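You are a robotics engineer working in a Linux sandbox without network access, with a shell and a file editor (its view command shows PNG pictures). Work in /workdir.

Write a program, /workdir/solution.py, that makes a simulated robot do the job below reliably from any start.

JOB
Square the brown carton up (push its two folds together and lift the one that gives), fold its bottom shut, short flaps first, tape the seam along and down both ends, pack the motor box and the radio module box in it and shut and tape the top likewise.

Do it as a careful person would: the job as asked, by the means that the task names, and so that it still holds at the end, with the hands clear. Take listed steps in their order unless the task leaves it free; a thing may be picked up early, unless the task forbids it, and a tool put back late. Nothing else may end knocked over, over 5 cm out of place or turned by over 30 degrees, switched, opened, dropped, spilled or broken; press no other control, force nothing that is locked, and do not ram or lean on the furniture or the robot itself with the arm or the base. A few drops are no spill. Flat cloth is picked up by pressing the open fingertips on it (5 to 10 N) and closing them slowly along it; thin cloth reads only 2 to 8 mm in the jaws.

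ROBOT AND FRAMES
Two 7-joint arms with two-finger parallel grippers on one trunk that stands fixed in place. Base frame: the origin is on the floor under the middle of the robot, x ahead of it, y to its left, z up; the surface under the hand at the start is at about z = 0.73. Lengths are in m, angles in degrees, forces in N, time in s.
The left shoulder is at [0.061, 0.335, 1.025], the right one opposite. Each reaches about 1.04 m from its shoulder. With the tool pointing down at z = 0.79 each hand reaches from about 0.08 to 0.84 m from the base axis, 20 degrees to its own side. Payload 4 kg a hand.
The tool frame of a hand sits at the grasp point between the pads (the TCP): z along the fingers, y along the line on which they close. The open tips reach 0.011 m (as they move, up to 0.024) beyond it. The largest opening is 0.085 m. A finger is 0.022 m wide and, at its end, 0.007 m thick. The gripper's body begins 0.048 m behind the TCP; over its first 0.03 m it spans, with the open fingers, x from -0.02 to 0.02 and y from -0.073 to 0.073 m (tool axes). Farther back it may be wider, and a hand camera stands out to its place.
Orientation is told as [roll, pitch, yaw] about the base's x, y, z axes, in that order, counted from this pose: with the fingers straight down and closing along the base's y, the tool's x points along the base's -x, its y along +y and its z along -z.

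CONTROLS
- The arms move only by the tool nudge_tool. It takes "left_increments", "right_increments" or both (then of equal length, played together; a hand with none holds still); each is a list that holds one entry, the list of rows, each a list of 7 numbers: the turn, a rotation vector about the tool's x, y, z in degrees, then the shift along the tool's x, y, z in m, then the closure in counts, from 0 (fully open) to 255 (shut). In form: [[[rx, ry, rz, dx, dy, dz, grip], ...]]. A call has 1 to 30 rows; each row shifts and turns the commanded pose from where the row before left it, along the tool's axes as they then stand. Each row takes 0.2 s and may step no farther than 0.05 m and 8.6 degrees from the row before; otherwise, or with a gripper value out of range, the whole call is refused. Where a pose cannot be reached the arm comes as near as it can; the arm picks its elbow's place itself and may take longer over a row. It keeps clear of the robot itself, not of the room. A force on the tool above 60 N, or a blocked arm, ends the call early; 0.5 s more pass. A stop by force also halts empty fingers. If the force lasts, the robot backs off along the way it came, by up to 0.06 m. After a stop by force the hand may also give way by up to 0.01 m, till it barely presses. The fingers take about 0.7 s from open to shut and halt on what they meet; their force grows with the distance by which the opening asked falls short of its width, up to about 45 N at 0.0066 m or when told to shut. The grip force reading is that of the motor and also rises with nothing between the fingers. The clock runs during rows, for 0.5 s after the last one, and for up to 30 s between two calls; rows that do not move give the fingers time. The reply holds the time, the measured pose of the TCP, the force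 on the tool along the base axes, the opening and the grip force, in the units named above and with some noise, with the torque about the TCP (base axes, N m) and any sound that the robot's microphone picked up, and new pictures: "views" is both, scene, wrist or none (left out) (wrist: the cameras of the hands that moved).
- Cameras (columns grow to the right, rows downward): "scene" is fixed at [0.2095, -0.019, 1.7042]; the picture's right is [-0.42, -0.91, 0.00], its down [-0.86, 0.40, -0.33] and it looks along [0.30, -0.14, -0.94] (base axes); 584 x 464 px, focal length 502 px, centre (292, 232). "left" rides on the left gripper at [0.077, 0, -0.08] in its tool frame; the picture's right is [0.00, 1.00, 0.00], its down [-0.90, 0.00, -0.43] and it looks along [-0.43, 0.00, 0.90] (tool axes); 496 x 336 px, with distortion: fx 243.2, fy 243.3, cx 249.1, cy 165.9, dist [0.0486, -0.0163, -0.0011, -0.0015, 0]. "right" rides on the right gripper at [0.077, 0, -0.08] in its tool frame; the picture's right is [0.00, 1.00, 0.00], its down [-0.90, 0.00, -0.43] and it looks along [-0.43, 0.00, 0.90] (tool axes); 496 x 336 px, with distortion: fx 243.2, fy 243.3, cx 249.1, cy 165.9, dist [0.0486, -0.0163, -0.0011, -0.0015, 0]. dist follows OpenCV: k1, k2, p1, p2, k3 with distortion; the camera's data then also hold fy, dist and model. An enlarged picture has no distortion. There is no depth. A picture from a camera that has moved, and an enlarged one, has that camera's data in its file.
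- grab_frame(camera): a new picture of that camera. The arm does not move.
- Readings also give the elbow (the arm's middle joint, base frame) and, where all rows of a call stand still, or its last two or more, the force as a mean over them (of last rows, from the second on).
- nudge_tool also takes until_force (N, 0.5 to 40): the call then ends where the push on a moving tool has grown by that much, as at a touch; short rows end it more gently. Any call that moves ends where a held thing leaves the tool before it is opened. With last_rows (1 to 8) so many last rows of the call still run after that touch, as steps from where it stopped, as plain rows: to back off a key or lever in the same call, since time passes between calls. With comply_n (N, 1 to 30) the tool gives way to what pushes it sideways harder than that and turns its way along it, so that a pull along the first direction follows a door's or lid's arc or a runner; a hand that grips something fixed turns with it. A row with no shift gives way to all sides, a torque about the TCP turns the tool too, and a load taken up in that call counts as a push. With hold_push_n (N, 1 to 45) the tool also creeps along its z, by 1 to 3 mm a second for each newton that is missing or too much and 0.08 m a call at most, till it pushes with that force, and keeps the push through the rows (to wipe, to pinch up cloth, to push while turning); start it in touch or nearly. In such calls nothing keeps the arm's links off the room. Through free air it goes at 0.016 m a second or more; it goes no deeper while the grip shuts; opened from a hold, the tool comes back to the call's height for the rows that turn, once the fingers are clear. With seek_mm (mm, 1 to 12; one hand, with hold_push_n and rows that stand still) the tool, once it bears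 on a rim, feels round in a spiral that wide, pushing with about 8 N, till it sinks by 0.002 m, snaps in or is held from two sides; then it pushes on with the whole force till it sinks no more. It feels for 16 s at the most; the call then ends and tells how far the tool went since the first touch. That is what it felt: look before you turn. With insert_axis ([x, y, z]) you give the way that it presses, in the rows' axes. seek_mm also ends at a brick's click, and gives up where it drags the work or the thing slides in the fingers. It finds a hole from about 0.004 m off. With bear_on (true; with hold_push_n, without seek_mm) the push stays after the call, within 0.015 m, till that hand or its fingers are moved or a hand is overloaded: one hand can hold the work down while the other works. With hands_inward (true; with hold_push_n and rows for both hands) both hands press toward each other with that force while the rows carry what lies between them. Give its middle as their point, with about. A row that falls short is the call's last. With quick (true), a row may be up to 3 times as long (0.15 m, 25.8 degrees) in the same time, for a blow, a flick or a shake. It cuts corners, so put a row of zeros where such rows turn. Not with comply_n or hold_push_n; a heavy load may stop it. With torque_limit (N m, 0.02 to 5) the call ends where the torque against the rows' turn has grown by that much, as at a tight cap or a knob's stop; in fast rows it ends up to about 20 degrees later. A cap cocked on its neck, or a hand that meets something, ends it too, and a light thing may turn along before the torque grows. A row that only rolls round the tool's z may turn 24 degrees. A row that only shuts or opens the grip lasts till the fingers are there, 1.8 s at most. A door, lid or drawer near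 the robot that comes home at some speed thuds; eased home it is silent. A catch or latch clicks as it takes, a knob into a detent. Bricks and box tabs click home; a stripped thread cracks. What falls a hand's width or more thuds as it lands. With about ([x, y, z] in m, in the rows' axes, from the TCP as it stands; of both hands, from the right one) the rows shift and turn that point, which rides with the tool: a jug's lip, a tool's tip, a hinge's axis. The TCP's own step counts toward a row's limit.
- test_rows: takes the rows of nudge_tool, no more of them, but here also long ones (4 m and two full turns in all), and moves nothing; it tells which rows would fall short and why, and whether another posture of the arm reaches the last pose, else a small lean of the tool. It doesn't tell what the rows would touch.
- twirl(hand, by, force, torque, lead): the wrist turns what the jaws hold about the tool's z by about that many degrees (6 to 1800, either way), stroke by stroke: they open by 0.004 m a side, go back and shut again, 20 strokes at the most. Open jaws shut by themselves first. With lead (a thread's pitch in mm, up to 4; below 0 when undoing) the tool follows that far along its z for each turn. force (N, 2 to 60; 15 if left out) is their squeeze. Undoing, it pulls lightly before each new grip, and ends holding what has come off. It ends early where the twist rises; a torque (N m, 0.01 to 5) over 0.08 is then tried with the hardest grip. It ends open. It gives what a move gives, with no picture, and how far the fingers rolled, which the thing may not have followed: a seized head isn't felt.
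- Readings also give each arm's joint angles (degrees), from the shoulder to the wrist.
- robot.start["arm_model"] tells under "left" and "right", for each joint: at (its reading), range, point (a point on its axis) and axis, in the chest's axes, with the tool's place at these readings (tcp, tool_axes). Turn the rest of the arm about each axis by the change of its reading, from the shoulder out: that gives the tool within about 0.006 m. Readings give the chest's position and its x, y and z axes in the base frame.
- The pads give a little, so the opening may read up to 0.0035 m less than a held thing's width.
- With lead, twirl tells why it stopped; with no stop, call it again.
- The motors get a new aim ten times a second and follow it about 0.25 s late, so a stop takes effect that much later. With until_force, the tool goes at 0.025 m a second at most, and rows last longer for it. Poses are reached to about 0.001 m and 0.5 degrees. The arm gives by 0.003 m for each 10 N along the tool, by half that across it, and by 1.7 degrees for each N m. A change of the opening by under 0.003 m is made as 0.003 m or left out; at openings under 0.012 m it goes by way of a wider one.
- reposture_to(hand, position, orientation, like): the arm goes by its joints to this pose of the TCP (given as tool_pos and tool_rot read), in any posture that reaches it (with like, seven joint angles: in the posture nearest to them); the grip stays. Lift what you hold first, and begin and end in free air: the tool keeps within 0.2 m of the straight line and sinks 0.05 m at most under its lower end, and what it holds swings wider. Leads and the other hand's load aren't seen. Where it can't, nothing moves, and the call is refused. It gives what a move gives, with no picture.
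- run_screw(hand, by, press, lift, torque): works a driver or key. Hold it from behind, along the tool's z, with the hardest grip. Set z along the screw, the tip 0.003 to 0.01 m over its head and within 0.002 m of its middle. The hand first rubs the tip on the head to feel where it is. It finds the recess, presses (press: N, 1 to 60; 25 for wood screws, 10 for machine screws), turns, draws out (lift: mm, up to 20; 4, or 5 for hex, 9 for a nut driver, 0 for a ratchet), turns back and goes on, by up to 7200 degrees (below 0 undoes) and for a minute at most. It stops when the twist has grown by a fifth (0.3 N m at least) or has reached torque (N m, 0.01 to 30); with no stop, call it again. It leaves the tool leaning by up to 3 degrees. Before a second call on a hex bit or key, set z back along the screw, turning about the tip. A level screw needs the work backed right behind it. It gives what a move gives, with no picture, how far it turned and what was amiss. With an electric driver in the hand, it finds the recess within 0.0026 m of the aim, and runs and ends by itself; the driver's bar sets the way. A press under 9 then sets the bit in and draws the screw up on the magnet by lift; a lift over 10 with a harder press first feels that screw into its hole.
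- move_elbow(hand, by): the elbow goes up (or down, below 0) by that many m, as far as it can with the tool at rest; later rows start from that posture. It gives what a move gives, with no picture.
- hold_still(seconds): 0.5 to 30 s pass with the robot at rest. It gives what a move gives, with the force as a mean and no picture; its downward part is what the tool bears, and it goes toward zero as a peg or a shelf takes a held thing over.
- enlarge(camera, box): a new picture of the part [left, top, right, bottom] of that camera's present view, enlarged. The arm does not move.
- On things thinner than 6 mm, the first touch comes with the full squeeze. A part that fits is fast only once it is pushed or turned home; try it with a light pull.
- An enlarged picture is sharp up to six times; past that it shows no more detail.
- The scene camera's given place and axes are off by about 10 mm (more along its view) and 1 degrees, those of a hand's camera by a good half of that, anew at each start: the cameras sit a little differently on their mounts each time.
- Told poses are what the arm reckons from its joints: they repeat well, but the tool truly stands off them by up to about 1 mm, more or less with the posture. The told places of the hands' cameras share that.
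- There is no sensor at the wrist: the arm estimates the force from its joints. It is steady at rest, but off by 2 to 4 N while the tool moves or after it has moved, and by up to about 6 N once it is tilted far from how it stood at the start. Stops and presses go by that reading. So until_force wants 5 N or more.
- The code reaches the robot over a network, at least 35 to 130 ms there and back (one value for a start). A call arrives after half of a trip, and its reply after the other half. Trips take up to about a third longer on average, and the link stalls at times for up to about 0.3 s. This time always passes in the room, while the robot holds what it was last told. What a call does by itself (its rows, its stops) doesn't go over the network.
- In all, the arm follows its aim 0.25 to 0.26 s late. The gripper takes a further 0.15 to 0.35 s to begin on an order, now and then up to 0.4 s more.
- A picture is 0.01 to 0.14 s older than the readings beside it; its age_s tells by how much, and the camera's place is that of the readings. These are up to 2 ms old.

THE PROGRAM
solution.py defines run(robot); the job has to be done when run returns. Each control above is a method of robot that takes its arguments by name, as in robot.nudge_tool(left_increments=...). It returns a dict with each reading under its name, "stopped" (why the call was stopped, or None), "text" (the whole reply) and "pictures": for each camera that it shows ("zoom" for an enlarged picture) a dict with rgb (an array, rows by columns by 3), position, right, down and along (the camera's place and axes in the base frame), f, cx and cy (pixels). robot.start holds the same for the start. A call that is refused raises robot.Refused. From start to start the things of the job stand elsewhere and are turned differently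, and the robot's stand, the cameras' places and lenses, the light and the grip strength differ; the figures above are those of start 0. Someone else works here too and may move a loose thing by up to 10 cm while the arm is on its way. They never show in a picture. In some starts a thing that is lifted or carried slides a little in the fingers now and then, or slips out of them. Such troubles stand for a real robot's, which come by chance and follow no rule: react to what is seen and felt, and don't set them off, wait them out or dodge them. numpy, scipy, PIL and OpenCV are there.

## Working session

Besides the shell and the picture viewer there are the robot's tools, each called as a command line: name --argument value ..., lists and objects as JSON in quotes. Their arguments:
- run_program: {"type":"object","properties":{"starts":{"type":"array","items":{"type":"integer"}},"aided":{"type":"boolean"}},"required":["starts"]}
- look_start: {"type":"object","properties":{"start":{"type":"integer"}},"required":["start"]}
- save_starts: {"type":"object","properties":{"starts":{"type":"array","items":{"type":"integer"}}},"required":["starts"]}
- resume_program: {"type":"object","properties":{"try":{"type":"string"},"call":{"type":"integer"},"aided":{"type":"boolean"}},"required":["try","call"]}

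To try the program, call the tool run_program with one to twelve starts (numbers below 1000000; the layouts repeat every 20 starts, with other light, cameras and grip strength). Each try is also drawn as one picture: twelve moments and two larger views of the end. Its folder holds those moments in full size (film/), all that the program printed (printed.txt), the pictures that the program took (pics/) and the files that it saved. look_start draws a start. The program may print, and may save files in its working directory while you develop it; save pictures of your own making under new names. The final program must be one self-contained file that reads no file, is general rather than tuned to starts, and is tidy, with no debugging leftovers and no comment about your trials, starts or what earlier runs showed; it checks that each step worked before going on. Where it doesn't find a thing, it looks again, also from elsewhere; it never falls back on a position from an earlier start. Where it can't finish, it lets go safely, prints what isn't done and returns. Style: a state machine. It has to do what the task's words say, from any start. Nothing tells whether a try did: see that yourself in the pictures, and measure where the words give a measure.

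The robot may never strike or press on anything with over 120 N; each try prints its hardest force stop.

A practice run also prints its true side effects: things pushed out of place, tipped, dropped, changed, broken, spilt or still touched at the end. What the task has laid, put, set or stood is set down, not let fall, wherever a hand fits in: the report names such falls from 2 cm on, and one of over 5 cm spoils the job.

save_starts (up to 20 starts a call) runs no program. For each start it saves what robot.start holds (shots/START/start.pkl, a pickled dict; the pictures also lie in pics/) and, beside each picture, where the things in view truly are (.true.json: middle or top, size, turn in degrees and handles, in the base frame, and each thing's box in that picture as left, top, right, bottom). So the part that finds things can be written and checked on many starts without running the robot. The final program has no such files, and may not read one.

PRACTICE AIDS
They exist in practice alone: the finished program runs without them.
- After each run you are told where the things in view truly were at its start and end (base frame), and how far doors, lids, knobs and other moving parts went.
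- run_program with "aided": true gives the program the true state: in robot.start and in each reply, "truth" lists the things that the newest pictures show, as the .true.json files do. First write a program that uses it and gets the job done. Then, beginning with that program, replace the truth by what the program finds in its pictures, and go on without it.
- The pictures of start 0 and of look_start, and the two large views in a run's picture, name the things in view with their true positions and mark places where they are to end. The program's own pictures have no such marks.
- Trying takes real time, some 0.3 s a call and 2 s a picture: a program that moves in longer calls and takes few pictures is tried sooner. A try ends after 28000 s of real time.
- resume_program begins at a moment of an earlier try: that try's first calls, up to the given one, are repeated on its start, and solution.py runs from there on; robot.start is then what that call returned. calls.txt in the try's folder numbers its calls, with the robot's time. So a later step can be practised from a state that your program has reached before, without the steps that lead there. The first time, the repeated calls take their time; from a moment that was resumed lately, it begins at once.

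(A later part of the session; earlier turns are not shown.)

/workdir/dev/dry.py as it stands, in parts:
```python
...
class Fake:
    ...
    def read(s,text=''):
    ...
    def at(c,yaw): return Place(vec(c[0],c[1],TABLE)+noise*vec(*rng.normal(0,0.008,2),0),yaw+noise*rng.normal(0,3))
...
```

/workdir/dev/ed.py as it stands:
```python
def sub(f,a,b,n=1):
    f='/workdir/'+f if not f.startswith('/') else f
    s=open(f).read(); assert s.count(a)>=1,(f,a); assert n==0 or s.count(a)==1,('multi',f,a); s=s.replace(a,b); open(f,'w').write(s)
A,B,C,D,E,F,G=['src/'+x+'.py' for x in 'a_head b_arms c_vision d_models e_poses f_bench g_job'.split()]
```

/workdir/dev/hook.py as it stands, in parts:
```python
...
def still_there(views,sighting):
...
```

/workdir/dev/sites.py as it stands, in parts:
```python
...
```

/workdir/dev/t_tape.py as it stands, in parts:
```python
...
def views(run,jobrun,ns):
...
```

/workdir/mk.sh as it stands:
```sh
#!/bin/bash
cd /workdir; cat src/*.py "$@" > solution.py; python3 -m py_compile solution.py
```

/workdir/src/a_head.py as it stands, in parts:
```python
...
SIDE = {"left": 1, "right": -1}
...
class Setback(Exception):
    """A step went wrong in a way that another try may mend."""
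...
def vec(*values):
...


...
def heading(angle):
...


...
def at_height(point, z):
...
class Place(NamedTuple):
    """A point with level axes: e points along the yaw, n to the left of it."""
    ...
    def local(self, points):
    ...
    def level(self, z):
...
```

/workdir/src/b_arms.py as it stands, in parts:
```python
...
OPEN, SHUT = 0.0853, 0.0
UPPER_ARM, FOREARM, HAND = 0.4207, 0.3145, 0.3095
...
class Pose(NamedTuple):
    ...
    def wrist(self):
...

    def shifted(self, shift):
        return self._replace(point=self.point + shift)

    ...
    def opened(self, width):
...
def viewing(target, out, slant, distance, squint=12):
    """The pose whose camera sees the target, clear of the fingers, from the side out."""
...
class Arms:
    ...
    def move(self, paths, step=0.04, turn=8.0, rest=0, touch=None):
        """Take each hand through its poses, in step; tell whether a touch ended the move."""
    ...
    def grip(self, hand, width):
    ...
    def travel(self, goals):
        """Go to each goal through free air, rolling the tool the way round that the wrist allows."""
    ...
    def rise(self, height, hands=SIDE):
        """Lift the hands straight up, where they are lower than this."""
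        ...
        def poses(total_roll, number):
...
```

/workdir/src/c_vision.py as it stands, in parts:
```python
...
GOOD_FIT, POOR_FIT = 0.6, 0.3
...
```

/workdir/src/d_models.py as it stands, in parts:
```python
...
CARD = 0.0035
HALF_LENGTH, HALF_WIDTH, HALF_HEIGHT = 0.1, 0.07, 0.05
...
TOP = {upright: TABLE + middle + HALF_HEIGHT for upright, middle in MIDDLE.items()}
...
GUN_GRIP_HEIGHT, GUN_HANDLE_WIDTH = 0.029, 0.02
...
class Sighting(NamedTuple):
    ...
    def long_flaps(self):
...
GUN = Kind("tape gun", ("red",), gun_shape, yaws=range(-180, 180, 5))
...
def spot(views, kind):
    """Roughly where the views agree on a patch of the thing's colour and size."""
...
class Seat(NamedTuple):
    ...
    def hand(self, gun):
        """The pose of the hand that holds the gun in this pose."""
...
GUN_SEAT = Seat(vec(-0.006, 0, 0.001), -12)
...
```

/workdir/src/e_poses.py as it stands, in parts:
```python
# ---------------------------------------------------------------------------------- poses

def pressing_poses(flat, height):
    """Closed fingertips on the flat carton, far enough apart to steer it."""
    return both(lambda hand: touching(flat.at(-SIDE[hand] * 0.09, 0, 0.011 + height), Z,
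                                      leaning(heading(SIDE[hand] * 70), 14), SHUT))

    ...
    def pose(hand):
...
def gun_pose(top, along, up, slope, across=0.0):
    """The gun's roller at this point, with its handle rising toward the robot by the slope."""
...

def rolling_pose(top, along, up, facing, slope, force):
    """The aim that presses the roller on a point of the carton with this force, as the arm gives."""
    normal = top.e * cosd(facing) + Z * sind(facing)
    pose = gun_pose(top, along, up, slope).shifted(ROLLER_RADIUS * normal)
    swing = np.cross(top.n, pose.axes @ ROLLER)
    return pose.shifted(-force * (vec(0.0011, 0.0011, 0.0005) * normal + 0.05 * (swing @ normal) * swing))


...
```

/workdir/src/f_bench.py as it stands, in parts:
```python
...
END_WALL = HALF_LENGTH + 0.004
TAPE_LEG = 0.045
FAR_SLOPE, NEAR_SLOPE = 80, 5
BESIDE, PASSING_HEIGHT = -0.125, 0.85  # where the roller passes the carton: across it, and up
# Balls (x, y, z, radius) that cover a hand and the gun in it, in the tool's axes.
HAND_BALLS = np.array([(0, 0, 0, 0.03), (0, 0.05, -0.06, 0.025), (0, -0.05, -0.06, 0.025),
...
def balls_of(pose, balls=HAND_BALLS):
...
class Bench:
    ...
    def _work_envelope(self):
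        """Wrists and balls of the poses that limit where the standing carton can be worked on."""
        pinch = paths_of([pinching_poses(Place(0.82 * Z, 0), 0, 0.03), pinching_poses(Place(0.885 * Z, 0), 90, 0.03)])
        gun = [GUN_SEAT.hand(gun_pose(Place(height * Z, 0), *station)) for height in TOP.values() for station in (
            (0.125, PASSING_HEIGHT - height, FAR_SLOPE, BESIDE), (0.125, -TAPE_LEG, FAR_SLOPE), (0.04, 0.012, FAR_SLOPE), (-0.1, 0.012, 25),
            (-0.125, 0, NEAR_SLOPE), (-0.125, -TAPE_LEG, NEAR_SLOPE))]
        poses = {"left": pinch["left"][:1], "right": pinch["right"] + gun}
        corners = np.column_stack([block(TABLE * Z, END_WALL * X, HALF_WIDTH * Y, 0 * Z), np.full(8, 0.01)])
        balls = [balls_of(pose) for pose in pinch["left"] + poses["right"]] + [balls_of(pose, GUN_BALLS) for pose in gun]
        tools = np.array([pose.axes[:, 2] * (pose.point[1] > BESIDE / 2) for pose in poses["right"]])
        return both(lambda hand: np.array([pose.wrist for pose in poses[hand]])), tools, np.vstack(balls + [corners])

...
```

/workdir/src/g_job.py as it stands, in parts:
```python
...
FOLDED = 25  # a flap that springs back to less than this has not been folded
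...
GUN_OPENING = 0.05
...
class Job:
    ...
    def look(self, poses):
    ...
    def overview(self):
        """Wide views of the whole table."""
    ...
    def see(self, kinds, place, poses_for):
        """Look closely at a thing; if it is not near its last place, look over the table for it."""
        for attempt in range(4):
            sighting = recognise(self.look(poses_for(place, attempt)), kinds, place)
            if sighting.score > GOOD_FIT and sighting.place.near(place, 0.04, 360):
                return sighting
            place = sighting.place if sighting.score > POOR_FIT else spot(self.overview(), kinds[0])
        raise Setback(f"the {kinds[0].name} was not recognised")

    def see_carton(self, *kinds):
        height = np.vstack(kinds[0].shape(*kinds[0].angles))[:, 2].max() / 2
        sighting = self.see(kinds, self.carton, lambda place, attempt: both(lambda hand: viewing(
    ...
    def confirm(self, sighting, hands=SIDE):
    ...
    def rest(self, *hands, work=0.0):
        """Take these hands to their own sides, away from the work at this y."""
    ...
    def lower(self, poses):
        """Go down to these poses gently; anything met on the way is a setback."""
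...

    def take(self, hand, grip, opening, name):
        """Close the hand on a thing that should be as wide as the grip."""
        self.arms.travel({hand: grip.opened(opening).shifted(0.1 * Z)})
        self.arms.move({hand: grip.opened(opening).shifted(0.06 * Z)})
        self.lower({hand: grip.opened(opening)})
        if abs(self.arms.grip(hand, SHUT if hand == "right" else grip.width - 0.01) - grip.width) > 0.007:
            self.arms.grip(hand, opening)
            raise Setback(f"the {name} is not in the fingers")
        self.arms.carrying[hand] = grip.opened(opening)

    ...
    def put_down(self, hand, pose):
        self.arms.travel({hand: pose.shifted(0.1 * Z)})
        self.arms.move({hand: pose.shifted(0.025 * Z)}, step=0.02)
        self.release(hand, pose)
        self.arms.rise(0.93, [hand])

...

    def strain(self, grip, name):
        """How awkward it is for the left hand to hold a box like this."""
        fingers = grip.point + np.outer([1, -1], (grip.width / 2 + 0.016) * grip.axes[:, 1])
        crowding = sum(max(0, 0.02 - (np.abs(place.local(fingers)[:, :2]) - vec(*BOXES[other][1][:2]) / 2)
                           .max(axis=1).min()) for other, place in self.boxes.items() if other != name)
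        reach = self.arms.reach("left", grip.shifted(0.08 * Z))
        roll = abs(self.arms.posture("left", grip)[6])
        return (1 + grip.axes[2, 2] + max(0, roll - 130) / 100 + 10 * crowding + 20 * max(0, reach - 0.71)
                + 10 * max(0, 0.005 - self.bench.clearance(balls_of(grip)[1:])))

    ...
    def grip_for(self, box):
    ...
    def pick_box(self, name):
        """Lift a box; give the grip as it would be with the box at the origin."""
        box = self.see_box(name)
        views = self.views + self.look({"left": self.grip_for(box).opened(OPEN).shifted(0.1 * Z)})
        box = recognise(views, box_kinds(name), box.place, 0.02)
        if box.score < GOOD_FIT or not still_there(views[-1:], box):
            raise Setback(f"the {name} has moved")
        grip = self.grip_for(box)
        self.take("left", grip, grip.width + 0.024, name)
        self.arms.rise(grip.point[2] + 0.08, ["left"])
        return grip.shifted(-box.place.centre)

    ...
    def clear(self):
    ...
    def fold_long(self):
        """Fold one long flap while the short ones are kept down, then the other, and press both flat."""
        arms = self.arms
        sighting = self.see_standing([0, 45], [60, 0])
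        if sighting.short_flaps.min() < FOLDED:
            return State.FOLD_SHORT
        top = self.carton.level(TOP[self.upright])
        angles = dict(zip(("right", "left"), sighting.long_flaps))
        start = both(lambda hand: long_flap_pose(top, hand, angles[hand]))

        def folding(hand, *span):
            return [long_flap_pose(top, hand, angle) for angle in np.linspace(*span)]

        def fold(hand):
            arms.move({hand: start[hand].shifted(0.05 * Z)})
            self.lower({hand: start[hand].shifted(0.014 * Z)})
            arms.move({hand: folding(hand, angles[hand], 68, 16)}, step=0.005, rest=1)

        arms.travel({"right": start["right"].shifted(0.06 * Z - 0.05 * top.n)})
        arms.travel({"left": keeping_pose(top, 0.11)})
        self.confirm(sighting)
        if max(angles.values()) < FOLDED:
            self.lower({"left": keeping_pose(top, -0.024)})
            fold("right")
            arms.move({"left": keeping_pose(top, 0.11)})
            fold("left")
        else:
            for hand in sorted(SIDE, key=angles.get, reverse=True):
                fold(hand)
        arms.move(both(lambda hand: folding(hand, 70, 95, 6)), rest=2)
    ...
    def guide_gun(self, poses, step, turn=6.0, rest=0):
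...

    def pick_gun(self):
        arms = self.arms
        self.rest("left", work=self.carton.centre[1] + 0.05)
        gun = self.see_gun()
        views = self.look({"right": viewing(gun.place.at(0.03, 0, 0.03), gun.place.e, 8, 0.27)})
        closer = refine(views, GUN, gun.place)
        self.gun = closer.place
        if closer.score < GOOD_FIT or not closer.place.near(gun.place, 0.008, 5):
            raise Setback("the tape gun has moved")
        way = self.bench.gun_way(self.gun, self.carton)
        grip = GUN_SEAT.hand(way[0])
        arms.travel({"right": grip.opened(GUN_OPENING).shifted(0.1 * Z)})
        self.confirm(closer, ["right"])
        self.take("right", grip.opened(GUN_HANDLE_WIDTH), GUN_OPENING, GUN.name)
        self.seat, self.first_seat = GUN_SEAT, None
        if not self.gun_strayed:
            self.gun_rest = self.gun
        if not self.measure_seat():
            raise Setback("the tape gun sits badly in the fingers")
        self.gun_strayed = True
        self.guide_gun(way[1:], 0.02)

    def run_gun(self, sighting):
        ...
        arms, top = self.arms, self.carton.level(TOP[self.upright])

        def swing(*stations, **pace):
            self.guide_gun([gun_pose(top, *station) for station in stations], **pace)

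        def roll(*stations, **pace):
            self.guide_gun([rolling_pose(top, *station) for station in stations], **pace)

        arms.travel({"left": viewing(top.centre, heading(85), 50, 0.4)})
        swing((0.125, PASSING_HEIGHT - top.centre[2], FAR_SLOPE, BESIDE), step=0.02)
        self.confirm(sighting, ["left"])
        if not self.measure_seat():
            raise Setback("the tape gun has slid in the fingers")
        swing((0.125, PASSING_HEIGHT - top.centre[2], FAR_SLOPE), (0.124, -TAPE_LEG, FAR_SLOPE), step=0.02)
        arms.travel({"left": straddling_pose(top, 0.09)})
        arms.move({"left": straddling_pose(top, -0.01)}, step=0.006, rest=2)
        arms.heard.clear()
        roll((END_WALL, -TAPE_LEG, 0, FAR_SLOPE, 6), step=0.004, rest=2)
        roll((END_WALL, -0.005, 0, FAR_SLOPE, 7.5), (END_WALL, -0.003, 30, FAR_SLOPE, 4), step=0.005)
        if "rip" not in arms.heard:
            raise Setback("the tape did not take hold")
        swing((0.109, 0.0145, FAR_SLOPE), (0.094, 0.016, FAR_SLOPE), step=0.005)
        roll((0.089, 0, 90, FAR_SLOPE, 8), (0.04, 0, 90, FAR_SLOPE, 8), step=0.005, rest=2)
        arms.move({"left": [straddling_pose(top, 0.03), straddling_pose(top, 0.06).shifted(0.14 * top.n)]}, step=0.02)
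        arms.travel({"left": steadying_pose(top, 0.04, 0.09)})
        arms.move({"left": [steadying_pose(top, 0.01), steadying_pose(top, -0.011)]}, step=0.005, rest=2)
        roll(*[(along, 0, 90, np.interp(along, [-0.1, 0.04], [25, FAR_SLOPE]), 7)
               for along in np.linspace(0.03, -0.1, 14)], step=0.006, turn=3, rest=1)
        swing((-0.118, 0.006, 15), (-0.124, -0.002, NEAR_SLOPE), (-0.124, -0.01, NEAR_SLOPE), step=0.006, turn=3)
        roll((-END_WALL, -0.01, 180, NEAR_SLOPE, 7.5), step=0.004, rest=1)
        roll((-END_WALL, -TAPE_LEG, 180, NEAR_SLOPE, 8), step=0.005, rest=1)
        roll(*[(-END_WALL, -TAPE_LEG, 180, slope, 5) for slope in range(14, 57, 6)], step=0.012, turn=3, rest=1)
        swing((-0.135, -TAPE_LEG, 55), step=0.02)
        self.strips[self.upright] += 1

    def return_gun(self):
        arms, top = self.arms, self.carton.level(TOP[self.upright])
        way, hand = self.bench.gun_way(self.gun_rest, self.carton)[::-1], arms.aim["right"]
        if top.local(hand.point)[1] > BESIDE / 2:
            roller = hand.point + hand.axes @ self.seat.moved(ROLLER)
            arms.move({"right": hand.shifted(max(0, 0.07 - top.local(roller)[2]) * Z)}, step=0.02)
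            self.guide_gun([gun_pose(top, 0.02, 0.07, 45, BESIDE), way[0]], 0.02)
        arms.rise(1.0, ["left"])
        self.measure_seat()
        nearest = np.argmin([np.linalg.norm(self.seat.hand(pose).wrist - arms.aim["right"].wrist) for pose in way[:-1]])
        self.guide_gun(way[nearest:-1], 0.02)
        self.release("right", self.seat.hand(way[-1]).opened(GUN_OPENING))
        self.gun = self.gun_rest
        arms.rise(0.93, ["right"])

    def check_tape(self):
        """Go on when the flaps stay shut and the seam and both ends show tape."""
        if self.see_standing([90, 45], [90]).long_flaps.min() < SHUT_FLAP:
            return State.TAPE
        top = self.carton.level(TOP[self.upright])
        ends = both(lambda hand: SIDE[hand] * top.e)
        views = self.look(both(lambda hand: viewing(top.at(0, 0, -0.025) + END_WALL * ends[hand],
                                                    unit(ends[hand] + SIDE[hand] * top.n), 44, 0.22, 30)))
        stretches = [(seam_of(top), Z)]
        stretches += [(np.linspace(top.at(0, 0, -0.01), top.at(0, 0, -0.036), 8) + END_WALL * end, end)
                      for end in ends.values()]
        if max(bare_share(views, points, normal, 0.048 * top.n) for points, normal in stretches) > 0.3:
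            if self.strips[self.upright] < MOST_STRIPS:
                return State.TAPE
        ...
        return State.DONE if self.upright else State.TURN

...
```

```bash
cd /workdir && cat > /tmp/e1.py <<'E'
exec(open('/workdir/dev/ed.py').read())
# long flap start margin
sub(G,'''        angles = dict(zip(("right", "left"), sighting.long_flaps))
''','''        angles = dict(zip(("right", "left"), np.maximum(sighting.long_flaps - 12, 0)))
''')
sub(G,'if max(angles.values()) < FOLDED:','if sighting.long_flaps.max() < FOLDED:')
# rest after overview
sub(G,'''            place = sighting.place if sighting.score > POOR_FIT else spot(self.overview(), kinds[0])
''','''            place = sighting.place
            if sighting.score < POOR_FIT:
                place = spot(self.overview(), kinds[0])
                self.rest(*SIDE, work=place.centre[1])
''')
# nearest
sub(G,'''        nearest = np.argmin([np.linalg.norm(self.seat.hand(pose).wrist - arms.aim["right"].wrist) for pose in way[:-1]])
''','''        nearest = np.argmin([self.seat.hand(pose).distance(arms.aim["right"]) for pose in way[:-1]])
''')
sub(B,'''    def shifted(self, shift):
''','''    def distance(self, other):
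        """The way between the grasp points, and the way by which the tilt of the tool moves the wrist."""
        return np.linalg.norm(self.point - other.point) + HAND * np.linalg.norm(self.axes[:, 2] - other.axes[:, 2])

    def shifted(self, shift):
''')
# press until tape comes
sub(G,'''        arms.heard.clear()
        roll((END_WALL, -TAPE_LEG, 0, FAR_SLOPE, 6), step=0.004, rest=2)
        roll((END_WALL, -0.005, 0, FAR_SLOPE, 7.5), (END_WALL, -0.003, 30, FAR_SLOPE, 4), step=0.005)
        if "rip" not in arms.heard:
            raise Setback("the tape did not take hold")
        swing((0.109, 0.0145, FAR_SLOPE), (0.094, 0.016, FAR_SLOPE), step=0.005)
        roll((0.089, 0, 90, FAR_SLOPE, 8), (0.04, 0, 90, FAR_SLOPE, 8), step=0.005, rest=2)
''','''        force = begin([(END_WALL, -TAPE_LEG)], 0, FAR_SLOPE, 6.5)
        roll((END_WALL, -0.005, 0, FAR_SLOPE, force + 1), (END_WALL, -0.003, 30, FAR_SLOPE, 4), step=0.005)
        swing((0.109, 0.0145, FAR_SLOPE), (0.094, 0.016, FAR_SLOPE), step=0.005)
        force = begin([(0.089, 0), (0.066, 0)], 90, FAR_SLOPE, 8.5)
        roll((0.04, 0, 90, FAR_SLOPE, force), step=0.005, rest=1)
''')
sub(G,'''        roll((-END_WALL, -0.01, 180, NEAR_SLOPE, 7.5), step=0.004, rest=1)
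        roll((-END_WALL, -TAPE_LEG, 180, NEAR_SLOPE, 8), step=0.005, rest=1)
''','''        force = begin([(-END_WALL, -0.01)], 180, NEAR_SLOPE, 7.5)
        roll((-END_WALL, -TAPE_LEG, 180, NEAR_SLOPE, force + 0.5), step=0.005, rest=1)
''')
sub(G,'''        arms.travel({"left": viewing(top.centre, heading(85), 50, 0.4)})
''','''        def begin(points, facing, slope, least):
            """Roll over the first points of a face, ever harder until tape comes off; give that force."""
            for force in least + vec(0, 3, 6):
                arms.heard.clear()
                roll(*[(*point, facing, slope, force) for point in points], step=0.004, rest=2)
                if "rip" in arms.heard:
                    return force
            raise Setback("the tape did not take hold")

        arms.travel({"left": viewing(top.centre, heading(85), 50, 0.4)})
''')
sub(G,'for points, normal in stretches) > 0.3:','for points, normal in stretches) > 0.1:')
# boxes next to the carton
sub(G,'''        reach = self.arms.reach("left", grip.shifted(0.08 * Z))
''','''        crowding += 3 * max(0, 0.01 - self.gap_to_carton(grip))
        reach = self.arms.reach("left", grip.shifted(0.08 * Z))
''')
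sub(G,'''    def strain(self, grip, name):
''','''    def gap_to_carton(self, pose):
        """How far a hand in this pose stays from the walls of the upright carton."""
        balls = balls_of(pose)
        beside = np.abs(self.carton.local(balls[:, :3])[:, :2]) - (END_WALL, HALF_WIDTH + CARD)
        return np.min(np.linalg.norm(beside.clip(0), axis=1) - balls[:, 3]) if self.upright else math.inf

    def above(self, grip):
        """The grip, raised until the hand and what it holds can move about freely."""
        return grip.shifted((0.1 if self.gap_to_carton(grip) > 0.1 else 0.21) * Z)

    def strain(self, grip, name):
''')
sub(G,'self.look({"left": self.grip_for(box).opened(OPEN).shifted(0.1 * Z)})','self.look({"left": self.above(self.grip_for(box).opened(OPEN))})')
sub(G,'''        self.arms.rise(grip.point[2] + 0.08, ["left"])
''','''        self.arms.rise(self.above(grip).point[2] - 0.01, ["left"])
''')
sub(G,'''        self.arms.travel({hand: grip.opened(opening).shifted(0.1 * Z)})
        self.arms.move({hand: grip.opened(opening).shifted(0.06 * Z)})
        self.lower({hand: grip.opened(opening)})
''','''        self.arms.travel({hand: self.above(grip).opened(opening)})
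        self.arms.move({hand: self.above(grip).opened(opening).shifted(-0.03 * Z)})
        self.lower({hand: grip.opened(opening)})
''')
sub(G,'''        self.arms.travel({hand: pose.shifted(0.1 * Z)})
        self.arms.move({hand: pose.shifted(0.025 * Z)}, step=0.02)
''','''        self.arms.travel({hand: pose.level(max(pose.point[2] + 0.1, self.arms.aim[hand].point[2]))})
        self.arms.move({hand: pose.shifted(0.025 * Z)}, step=0.02)
''')
E
python3 /tmp/e1.py; grep -n "self.take(" -B6 -A3 src/g_job.py | sed -n 12,30p; cat dev/all.sh; ls dev
```

```text
457-        if closer.score < GOOD_FIT or not closer.place.near(gun.place, 0.008, 5):
458-            raise Setback("the tape gun has moved")
459-        way = self.bench.gun_way(self.gun, self.carton)
460-        grip = GUN_SEAT.hand(way[0])
461-        arms.travel({"right": grip.opened(GUN_OPENING).shifted(0.1 * Z)})
462-        self.confirm(closer, ["right"])
463:        self.take("right", grip.opened(GUN_HANDLE_WIDTH), GUN_OPENING, GUN.name)
464-        self.seat, self.first_seat = GUN_SEAT, None
465-        if not self.gun_strayed:
466-            self.gun_rest = self.gun
cd /workdir; (python3 dev/dry.py -r $1 0 1 2 3 4 5 6 7 8 9 > /tmp/a.txt &  python3 dev/dry.py -r $1 10 11 12 13 14 15 16 17 18 19 > /tmp/b.txt; wait); cat /tmp/a.txt /tmp/b.txt | grep -v 'T rJ6hi=117$' | sed 's/: site.*calls=[0-9]* \[\]//' | cut -c1-150 | awk '/^==/{h=$0;if(length($0)>8){print;h=""};next}{if(h)print h;h="";print}'
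all.sh
brief.sh
c2.py
c3.py
cart.py
col.py
collect.py
dry.py
e1.py
e10.py
e11.py
e12.py
e13.py
e14.py
e15.py
e16.py
e17.py
e2.py
e3.py
e4.py
e5.py
e6.py
e7.py
e8.py
e9.py
ed.py
gun.py
hook.py
ik.py
layouts.py
lib.py
load.py
off.py
pics.py
sites.py
st.py
t1.py
t2.py
t3.py
t4.py
t5.py
t6.py
t7.py
t8.py
t9.py
t_bare.py
t_box.py
t_first.py
t_flat.py
t_legs.py
t_reg.py
t_rows.py
t_s12.py
t_s5.py
t_seat.py
t_seatstat.py
t_tape.py
t_up.py
tail.py
x.py
x_far.py
```

```bash
cd /workdir && cat > /tmp/e1.py <<'E'
exec(open('/workdir/dev/ed.py').read())
sub(G,'''    def take(self, hand, grip, opening, name):''','''    def take(self, hand, sighting, grip, opening):''')
sub(G,'''        self.arms.move({hand: self.above(grip).opened(opening).shifted(-0.03 * Z)})
''','''        self.confirm(sighting, [hand])
        self.arms.move({hand: self.above(grip).opened(opening).shifted(-0.03 * Z)})
''')
sub(G,'f"the {name} is not in the fingers"','f"the {sighting.kind.name} is not in the fingers"')
sub(G,'self.take("left", grip, grip.width + 0.024, name)','self.take("left", box, grip, grip.width + 0.024)')
sub(G,'''        grip = GUN_SEAT.hand(way[0])
        arms.travel({"right": grip.opened(GUN_OPENING).shifted(0.1 * Z)})
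        self.confirm(closer, ["right"])
        self.take("right", grip.opened(GUN_HANDLE_WIDTH), GUN_OPENING, GUN.name)
''','''        self.take("right", closer, GUN_SEAT.hand(way[0]).opened(GUN_HANDLE_WIDTH), GUN_OPENING)
''')
sub(G,'''    def pick_gun(self):
        arms = self.arms
''','''    def pick_gun(self):
''')
sub(G,'''        if box.score < GOOD_FIT or not still_there(views[-1:], box):
''','''        if box.score < GOOD_FIT:
''')
E
python3 /tmp/e1.py; grep -l "right hand): the held thing left" runs/*/log.txt; grep -h -B3 -A2 "right hand): the held thing left" runs/0[4-8]*/log.txt | cut -c1-190 | head -60; grep -c "" /dev/null; grep -h "slid in\|sits badly\|slipped out" runs/0[5-8]*/log.txt | sort | uniq -c
```

```text
runs/059_start15/log.txt
runs/059_start2/log.txt
runs/064_start12/log.txt
runs/075_start7/log.txt
   [215] saw upturned carton [ 0.5   -0.101] 7.9 [-0. 60. -2. 60.] q=0.79 moved 9 err [ 0.7 -4.4] -3.1 BBF-0 BTF0 BW93 FBF-1 FTF1 LBF55 LTF0 LW87 RBF59 RTF0 RW87 (4.0s)
      [220] confirm upturned carton 542/562
      [221] lower l lag [-0. -3.  6.] F [1. 1. 6.]
      [228] stop: stopped in row 21 (right hand): the held thing left the tool; the commanded pose is now the measured one
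      [230] fold_long l lag [ 1. -2.  2.] F [ 2. -1.  4.] r lag [0. 2. 8.] F [-1. -0. 14.]
      [231] stop: stopped in row 5 (right hand): the held thing left the tool; the commanded pose is now the measured one
tape the seam
   [233] t=407 [28, 21, 4, 87, -31, 58, -109] [10, 24, 16, 83, -36, 82, -68]
--
   [414] saw upright carton [ 0.494 -0.119] 15.0 [41. 68. 40. 69.] q=0.89 moved 0 err [0.9 0.1] -0.0 BBF90 BTF40 BW90 FBF90 FTF39 LBF90 LTF86 LW90 RBF90 RTF86 RW90 (1.4s)
   [419] saw tape gun [ 0.496 -0.52 ] 2.2 [] q=0.96 moved 5 err [ 1.5 -0.9] 0.2  (0.0s)
      [424] confirm tape gun 136/138
      [428] stop: stopped in row 5 (right hand): the held thing left the tool; the commanded pose is now the measured one
      at [('tape', 1391), ('run_gun', 1416), ('rise', 299)] (array([0.553, 0.006, 1.028]), [13, 42, -7, 57, -27, 85, -80]) (array([ 0.499, -0.519,  0.864]), [-11, 34, 18, 96, -13, 51, 37])
setback: a thing slipped out of the fingers
--
   [221] saw tape gun [ 0.489 -0.398] 16.1 [] q=0.90 moved 37  (0.1s)
      [226] confirm tape gun 146/146
      [230] seat [ 2.4 -1.   0.6] 1.4 roller [ 2.3 -1.   5.3] true centre None
      [233] stop: stopped in row 7 (right hand): the held thing left the tool; the commanded pose is now the measured one
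Traceback (most recent call last):
  File "solution.py", line 1656, in run
--
      [188] confirm upturned carton 564/607
      [196] fold l lag [0. 1. 5.] F [ 2. -0. 10.]
      [197] fold_long l lag [ 0. -0.  4.] F [ 1. -3.  8.] r lag [0. 3. 9.] F [-0.  1.  9.]
      [198] stop: stopped in row 5 (right hand): the held thing left the tool; the commanded pose is now the measured one
tape the seam
   [200] t=342 [0, 10, 14, 103, -32, 77, -65] [42, 20, 10, 89, -34, 58, -107]
0
      1     raise Setback("a thing slipped out of the fingers")
      1 <run_path>.Setback: a thing slipped out of the fingers
      3 setback: a thing slipped out of the fingers
      1 setback: the tape gun has slid in the fingers
```

```bash
cd /workdir && ./mk.sh dev/hook.py && sed -n 1,200p dev/dry.py | grep -n "Sighting\|angles\|heard\|still_there\|recognise" ; timeout 550 bash dev/all.sh 1 2>&1 | tail -30
```

```text
28:        s.start=FakeRobot(i).start; s.q={h:vec(*s.start[h+'_joint angles']) for h in SIDE}; s.cmd={h:ARM[h].fk(s.q[h])[:2] for h in SIDE}; s.w={h:OPEN for h in SIDE}; s.t=0; s.notes={}; s.job=None; s.calls=0
33:            p,R,J,P=ARM[h].fk(s.q[h]); r.update({h+'_tool_pos':list(p),h+'_tool_rot':list(Rotation.from_matrix(R@TOOL_AT_REST).as_euler('xyz',degrees=True)),h+'_ft_force':[0,0,0],h+'_grip_width':max(s.w[h],0.022*(h=='right')),h+'_joint angles':list(s.q[h]),h+'_elbow':list(P[3])})
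89:        r=s.read('heard: rip'); f=sys._getframe()
112:    global seat_of_gun,contents,recognise,refine,spot,still_there,flat_by_slits,bare_share,Bench,shows_tape
128:    def recognise(views,kinds,place,radius=0):
133:            rb.height=None if k is FLAT else (0.12,0.0735,0.207) if k is TUBE else (0.1035,0.0735,TOP[job.upright]-TABLE+0.071*cosd(min(k.angles)))
135:        return Sighting(k,place,vec(*k.angles),1)
136:    refine=lambda views,kind,place,calibrate=False: Sighting(kind,place,vec(*kind.angles),1)
137:    spot=lambda views,kind: Place(P[kind.name].at(0.035,0.017),P[kind.name].yaw) if kind is GUN else P[kind.name]; still_there=lambda *a: True; flat_by_slits=lambda v,p: p; bare_share=lambda *a: 0.0
     tape:416/run_gun:496/begin:483/roll:477/guide_gun:449 rcarton=-14
     U.tape:416/run_gun:496/begin:483/roll:477/guide_gun:449 rcarton=-14
     U.put_gun_back:421/return_gun:519/guide_gun:449 rJ6hi=117
== 15
     tape:416/run_gun:496/begin:483/roll:477/guide_gun:449 rcarton=-14
     put_gun_back:421/return_gun:519/guide_gun:449 rJ6hi=117
     U.tape:416/run_gun:489/swing:474/guide_gun:449 rJ6hi=117
     U.tape:416/run_gun:496/begin:483/roll:477/guide_gun:449 rcarton=-14
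     U.put_gun_back:421/return_gun:519/guide_gun:449 rJ6hi=117
== 16
     tape:416/run_gun:496/begin:483/roll:477/guide_gun:449 rcarton=-14
     U.tape:416/run_gun:496/begin:483/roll:477/guide_gun:449 rcarton=-14
== 17
     tape:416/run_gun:496/begin:483/roll:477/guide_gun:449 rcarton=-14
     U.tape:416/run_gun:489/swing:474/guide_gun:449 rJ6hi=117
     U.tape:416/run_gun:496/begin:483/roll:477/guide_gun:449 rcarton=-14
     U.put_gun_back:421/return_gun:519/guide_gun:449 rJ6hi=117
== 18
     tape:416/run_gun:489/swing:474/guide_gun:449 rJ6hi=117
     tape:416/run_gun:496/begin:483/roll:477/guide_gun:449 rcarton=-14
     put_gun_back:421/return_gun:519/guide_gun:449 rJ6hi=117
     U.tape:415/pick_gun:467/guide_gun:449 rleaf/cloth=3
     U.tape:416/run_gun:489/swing:474/guide_gun:449 rJ6hi=117
     U.tape:416/run_gun:496/begin:483/roll:477/guide_gun:449 rcarton=-14
     U.put_gun_back:421/return_gun:523/guide_gun:449 rleaf/cloth=3
== 19
     tape:416/run_gun:489/swing:474/guide_gun:449 rJ6hi=117
     tape:416/run_gun:496/begin:483/roll:477/guide_gun:449 rcarton=-14
     U.tape:416/run_gun:489/swing:474/guide_gun:449 rJ6hi=117
     U.tape:416/run_gun:496/begin:483/roll:477/guide_gun:449 rcarton=-14
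```

```bash
cd /workdir && cat > /tmp/e1.py <<'E'
exec(open('/workdir/dev/ed.py').read())
sub(F,'''BESIDE, PASSING_HEIGHT = -0.125, 0.85  # where the roller passes the carton: across it, and up
''','')
sub(F,'''FAR_SLOPE, NEAR_SLOPE = 80, 5
''','')
sub(E,'''# ---------------------------------------------------------------------------------- poses
''','''# ---------------------------------------------------------------------------------- poses

FAR_SLOPE, NEAR_SLOPE = 80, 5  # of the gun's handle, at the two ends of the carton
BESIDE, PASSING_HEIGHT = -0.125, 0.85  # where the roller passes the carton: across it, and up

''')
sub(E,'''def rolling_pose(''','''def passing_pose(top):
    """The gun on its way round the far corner of the carton, turned so as to spare the wrist."""
    return gun_pose(Place(at_height(top.at(0.125, BESIDE), PASSING_HEIGHT), top.yaw - 10), 0, 0, FAR_SLOPE)


def rolling_pose(''')
sub(F,'''        gun = [GUN_SEAT.hand(gun_pose(Place(height * Z, 0), *station)) for height in TOP.values() for station in (
            (0.125, PASSING_HEIGHT - height, FAR_SLOPE, BESIDE), (0.125, -TAPE_LEG, FAR_SLOPE), (0.04, 0.012, FAR_SLOPE), (-0.1, 0.012, 25),
            (-0.125, 0, NEAR_SLOPE), (-0.125, -TAPE_LEG, NEAR_SLOPE))]
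''','''        stations = ((0.125, -TAPE_LEG, FAR_SLOPE), (0.04, 0.012, FAR_SLOPE), (-0.1, 0.012, 25),
                    (-0.125, 0, NEAR_SLOPE), (-0.125, -TAPE_LEG, NEAR_SLOPE))
        gun = [gun_pose(Place(height * Z, 0), *station) for height in TOP.values() for station in stations]
        gun = [GUN_SEAT.hand(pose) for pose in gun + [passing_pose(Place(0 * Z, 0))]]
''')
sub(F,'''[pose.axes[:, 2] * (pose.point[1] > BESIDE / 2) for pose in poses["right"]]''','''[pose.axes[:, 2] for pose in poses["right"]]''')
sub(G,'''        swing((0.125, PASSING_HEIGHT - top.centre[2], FAR_SLOPE, BESIDE), step=0.02)
''','''        self.guide_gun([passing_pose(top)], 0.02)
''')
E
python3 dev/sites.py > /tmp/s0.txt 2>&1; python3 /tmp/e1.py; ./mk.sh dev/hook.py; python3 dev/sites.py > /tmp/s1.txt 2>&1; paste /tmp/s0.txt /tmp/s1.txt | cut -c1-220; timeout 550 bash dev/all.sh 1 2>&1 | grep -v "rcarton=-14" | awk '/^==/{h=$0;next}{print h,$0}'
```

```text
0 T [0.49 0.27] foot [ 0.73 -0.28] -4 end -0.77 wall -0.79 flat [ 0.46 -0.12] site [ 0.5  -0.14] 5 0.03 near far clear edge wall J6 body [ 32.  70.  38. 105. 144.  30.  70.]	0 T [0.49 0.27] foot [ 0.73 -0.28] -4 end -0.7
1 T [0.39 0.32] foot [ 0.62 -0.23] -7 end -0.67 wall -0.74 flat [ 0.46 -0.07] site [ 0.44 -0.14] 11 0.012 near far clear edge wall J6 body [ 16. 100.  12. 140.  41.  22.  12.]	1 T [0.39 0.32] foot [ 0.62 -0.23] -7 end -0
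2 T [0.54 0.37] foot [ 0.76 -0.18] 0 end -0.64 wall -0.69 flat [ 0.49 -0.02] site [ 0.49 -0.02] 14 0.032 near far clear edge wall J6 body [ 37.  59.  32.  37. 146.  41. 111.]	2 T [0.54 0.37] foot [ 0.76 -0.18] 0 end -0.6
3 T [0.39 0.32] foot [ 0.63 -0.09] -10 end -0.66 wall -0.74 flat [ 0.45 -0.07] site [ 0.45 -0.14] 11 0.022 near far clear edge wall J6 body [ 25.  89.  27. 150.  38.  22.  23.]	3 T [0.39 0.32] foot [ 0.63 -0.09] -10 end 
4 T [0.44 0.32] foot [ 0.7 -0.3] 6 end -0.67 wall -0.74 flat [ 0.46 -0.07] site [ 0.47 -0.07] 14 0.03 near far clear edge wall J6 body [ 30.  71.  32. 117. 123.  31.  71.]	4 T [0.44 0.32] foot [ 0.7 -0.3] 6 end -0.67 wal
5 T [0.44 0.42] foot [ 0.65 -0.13] 10 end -0.62 wall -0.64 flat [0.46 0.03] site [ 0.46 -0.05] 17 0.03 near far clear edge wall J6 body [ 37.  63.  30. 105.  98.  30.  78.]	5 T [0.44 0.42] foot [ 0.65 -0.13] 10 end -0.62
6 T [0.39 0.42] foot [ 0.67 -0.16] 2 end -0.57 wall -0.64 flat [0.46 0.03] site [ 0.48 -0.04] 14 0.029 near far clear edge wall J6 body [ 35.  62.  29. 177.  57.  37.  97.]	6 T [0.39 0.42] foot [ 0.67 -0.16] 2 end -0.57 
7 T [0.39 0.42] foot [ 0.55 -0.13] 1 end -0.63 wall -0.64 flat [0.39 0.03] site [0.42 0.17] 4 0.002 near far clear edge wall J6 body [  4. 153.   2. 126. 309.  29. 120.]	7 T [0.39 0.42] foot [ 0.55 -0.13] 1 end -0.63 wal
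8 T [0.44 0.27] foot [ 0.63 -0.19] -3 end -0.79 wall -0.79 flat [ 0.46 -0.12] site [ 0.45 -0.14] 11 0.021 near far clear edge wall J6 body [ 26.  88.  21. 100. 166.  21.  24.]	8 T [0.44 0.27] foot [ 0.63 -0.19] -3 end -0
9 T [0.54 0.47] foot [ 0.76 -0.08] 0 end -0.54 wall -0.59 flat [0.49 0.08] site [0.49 0.06] 14 0.037 near far clear edge wall J6 body [ 40.  60.  38.  37. 128.  58. 157.]	9 T [0.54 0.47] foot [ 0.76 -0.08] 0 end -0.54 wa
10 T [0.49 0.32] foot [ 0.77 -0.2 ] -1 end -0.72 wall -0.74 flat [ 0.46 -0.07] site [ 0.47 -0.07] 14 0.03 near far clear edge wall J6 body [ 36.  65.  32.  67. 176.  30.  76.]	10 T [0.49 0.32] foot [ 0.77 -0.2 ] -1 end -
11 T [0.49 0.32] foot [ 0.73 -0.29] -4 end -0.70 wall -0.74 flat [ 0.46 -0.07] site [ 0.47 -0.07] 14 0.03 near far clear edge wall J6 body [ 36.  65.  32.  67. 159.  30.  77.]	11 T [0.49 0.32] foot [ 0.73 -0.29] -4 end -
12 T [0.49 0.42] foot [ 0.76 -0.05] 5 end -0.51 wall -0.64 flat [0.46 0.03] site [0.48 0.03] 14 0.03 near far clear edge wall J6 body [ 30.  67.  32.  77.  65.  52. 140.]	12 T [0.49 0.42] foot [ 0.76 -0.05] 5 end -0.51 w
13 T [0.49 0.37] foot [ 0.73 -0.11] -11 end -0.57 wall -0.69 flat [ 0.46 -0.02] site [ 0.48 -0.02] 14 0.032 near far clear edge wall J6 body [ 32.  64.  32.  77.  74.  41. 108.]	13 T [0.49 0.37] foot [ 0.73 -0.11] -11 en
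14 T [0.44 0.47] foot [0.64 0.04] 11 end -0.54 wall -0.59 flat [0.45 0.08] site [0.46 0.06] 17 0.029 near far clear edge wall J6 body [ 29.  69.  33. 105. 134.  54. 145.]	14 T [0.44 0.47] foot [0.64 0.04] 11 end -0.54 wa
15 T [0.54 0.32] foot [ 0.76 -0.23] 0 end -0.69 wall -0.74 flat [ 0.49 -0.07] site [ 0.49 -0.07] 14 0.029 near far clear edge wall J6 body [ 54.  45.  32.  37. 148.  29.  95.]	15 T [0.54 0.32] foot [ 0.76 -0.23] 0 end -0
16 T [0.44 0.47] foot [ 0.69 -0.03] 3 end -0.48 wall -0.59 flat [0.46 0.08] site [0.48 0.06] 14 0.031 near far clear edge wall J6 body [ 31.  70.  38. 127.  64.  58. 147.]	16 T [0.44 0.47] foot [ 0.69 -0.03] 3 end -0.48 
17 T [0.49 0.37] foot [ 0.71 -0.18] 0 end -0.58 wall -0.69 flat [ 0.46 -0.02] site [ 0.48 -0.02] 14 0.032 near far clear edge wall J6 body [ 34.  62.  32.  77.  90.  41. 109.]	17 T [0.49 0.37] foot [ 0.71 -0.18] 0 end -0
18 T [0.39 0.27] foot [ 0.61 -0.28] 0 end -0.76 wall -0.79 flat [ 0.46 -0.12] site [ 0.43 -0.12] 14 0.018 near far clear edge wall J6 body [ 21.  94.  20. 127. 156.  22.  18.]	18 T [0.39 0.27] foot [ 0.61 -0.28] 0 end -0
19 T [0.49 0.37] foot [ 0.74 -0.26] -2 end -0.62 wall -0.69 flat [ 0.46 -0.02] site [ 0.48 -0.03] 14 0.029 near far clear edge wall J6 body [ 29.  68.  38.  77. 113.  39.  98.]	19 T [0.49 0.37] foot [ 0.74 -0.26] -2 end 
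== 0      fold_short:371/lower:156 lJ4lo=11
== 1      tape:416/run_gun:489/guide_gun:449 rJ6hi=117
== 1      put_gun_back:421/return_gun:519/guide_gun:449 rJ6hi=117
== 5      put_gun_back:421/return_gun:519/guide_gun:449 rJ6hi=117
== 7      turn:550/carry_carton:195 lleaf/cloth=2
== 7      turn:550/carry_carton:197 lleaf/cloth=2
== 7      U.tape:415/pick_gun:467/guide_gun:449 rleaf/cloth=5
== 7      U.tape:416/run_gun:493/swing:474/guide_gun:449 rleaf/cloth=-2
== 7      U.put_gun_back:421/return_gun:523/guide_gun:449 rleaf/cloth=5
== 8      put_gun_back:421/return_gun:519/guide_gun:449 rJ6hi=117
== 8      U.put_gun_back:421/return_gun:519/guide_gun:449 rJ6hi=117
== 10      U.put_gun_back:421/return_gun:519/guide_gun:449 rJ6hi=117
== 12      put_gun_back:421/return_gun:519/guide_gun:449 rJ6hi=117
== 13      put_gun_back:421/return_gun:519/guide_gun:449 rJ6hi=117
== 15      U.put_gun_back:421/return_gun:519/guide_gun:449 rJ6hi=117
== 17      U.tape:416/run_gun:489/guide_gun:449 rJ6hi=117
== 18      put_gun_back:421/return_gun:519/guide_gun:449 rJ6hi=117
== 18      U.tape:415/pick_gun:467/guide_gun:449 rleaf/cloth=3
== 18      U.put_gun_back:421/return_gun:523/guide_gun:449 rleaf/cloth=3
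== 19      U.put_gun_back:421/return_gun:519/guide_gun:449 rJ6hi=117
```

```bash
cd /workdir && cat > /tmp/e1.py <<'E'
exec(open('/workdir/dev/ed.py').read())
sub(G,'''[gun_pose(top, 0.02, 0.07, 45, BESIDE), way[0]]''','''[gun_pose(top._replace(yaw=top.yaw - 12), 0.04, 0.07, 45, BESIDE), way[0]]''')
E
python3 /tmp/e1.py; ./mk.sh dev/hook.py; timeout 550 bash dev/all.sh 2 2>&1 | grep -v "rcarton=-14" | awk '/^==/{h=$0;next}{print h,$0}' | grep -v "leaf/cloth=[2-9]"; rm -rf bak/src_084; cp -r src bak/src_084
```

```text
== 1      tape:416/run_gun:489/guide_gun:449 rJ6hi=117
== 1      put_gun_back:421/return_gun:519/guide_gun:449 rJ6hi=117
== 1      U.put_gun_back:421/return_gun:519/guide_gun:449 rJ6hi=117
== 2      U.tape:416/run_gun:489/guide_gun:449 rJ6hi=117
== 3      put_gun_back:421/return_gun:519/guide_gun:449 rJ6hi=117
== 3      U.put_gun_back:421/return_gun:519/guide_gun:449 rJ6hi=117
== 4      put_gun_back:421/return_gun:519/guide_gun:449 rJ6hi=117
== 6      put_gun_back:421/return_gun:519/guide_gun:449 rJ6hi=117
== 8      put_gun_back:421/return_gun:518 rJ6hi=117
== 8      put_gun_back:421/return_gun:519/guide_gun:449 rJ6hi=117
== 8      U.tape:416/run_gun:489/guide_gun:449 rJ6hi=117
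== 10      put_gun_back:421/return_gun:519/guide_gun:449 rJ6hi=117
== 15      tape:416/run_gun:506/swing:474/guide_gun:449 rJ4hi=145
== 18      put_gun_back:421/return_gun:519/guide_gun:449 rJ6hi=117
```

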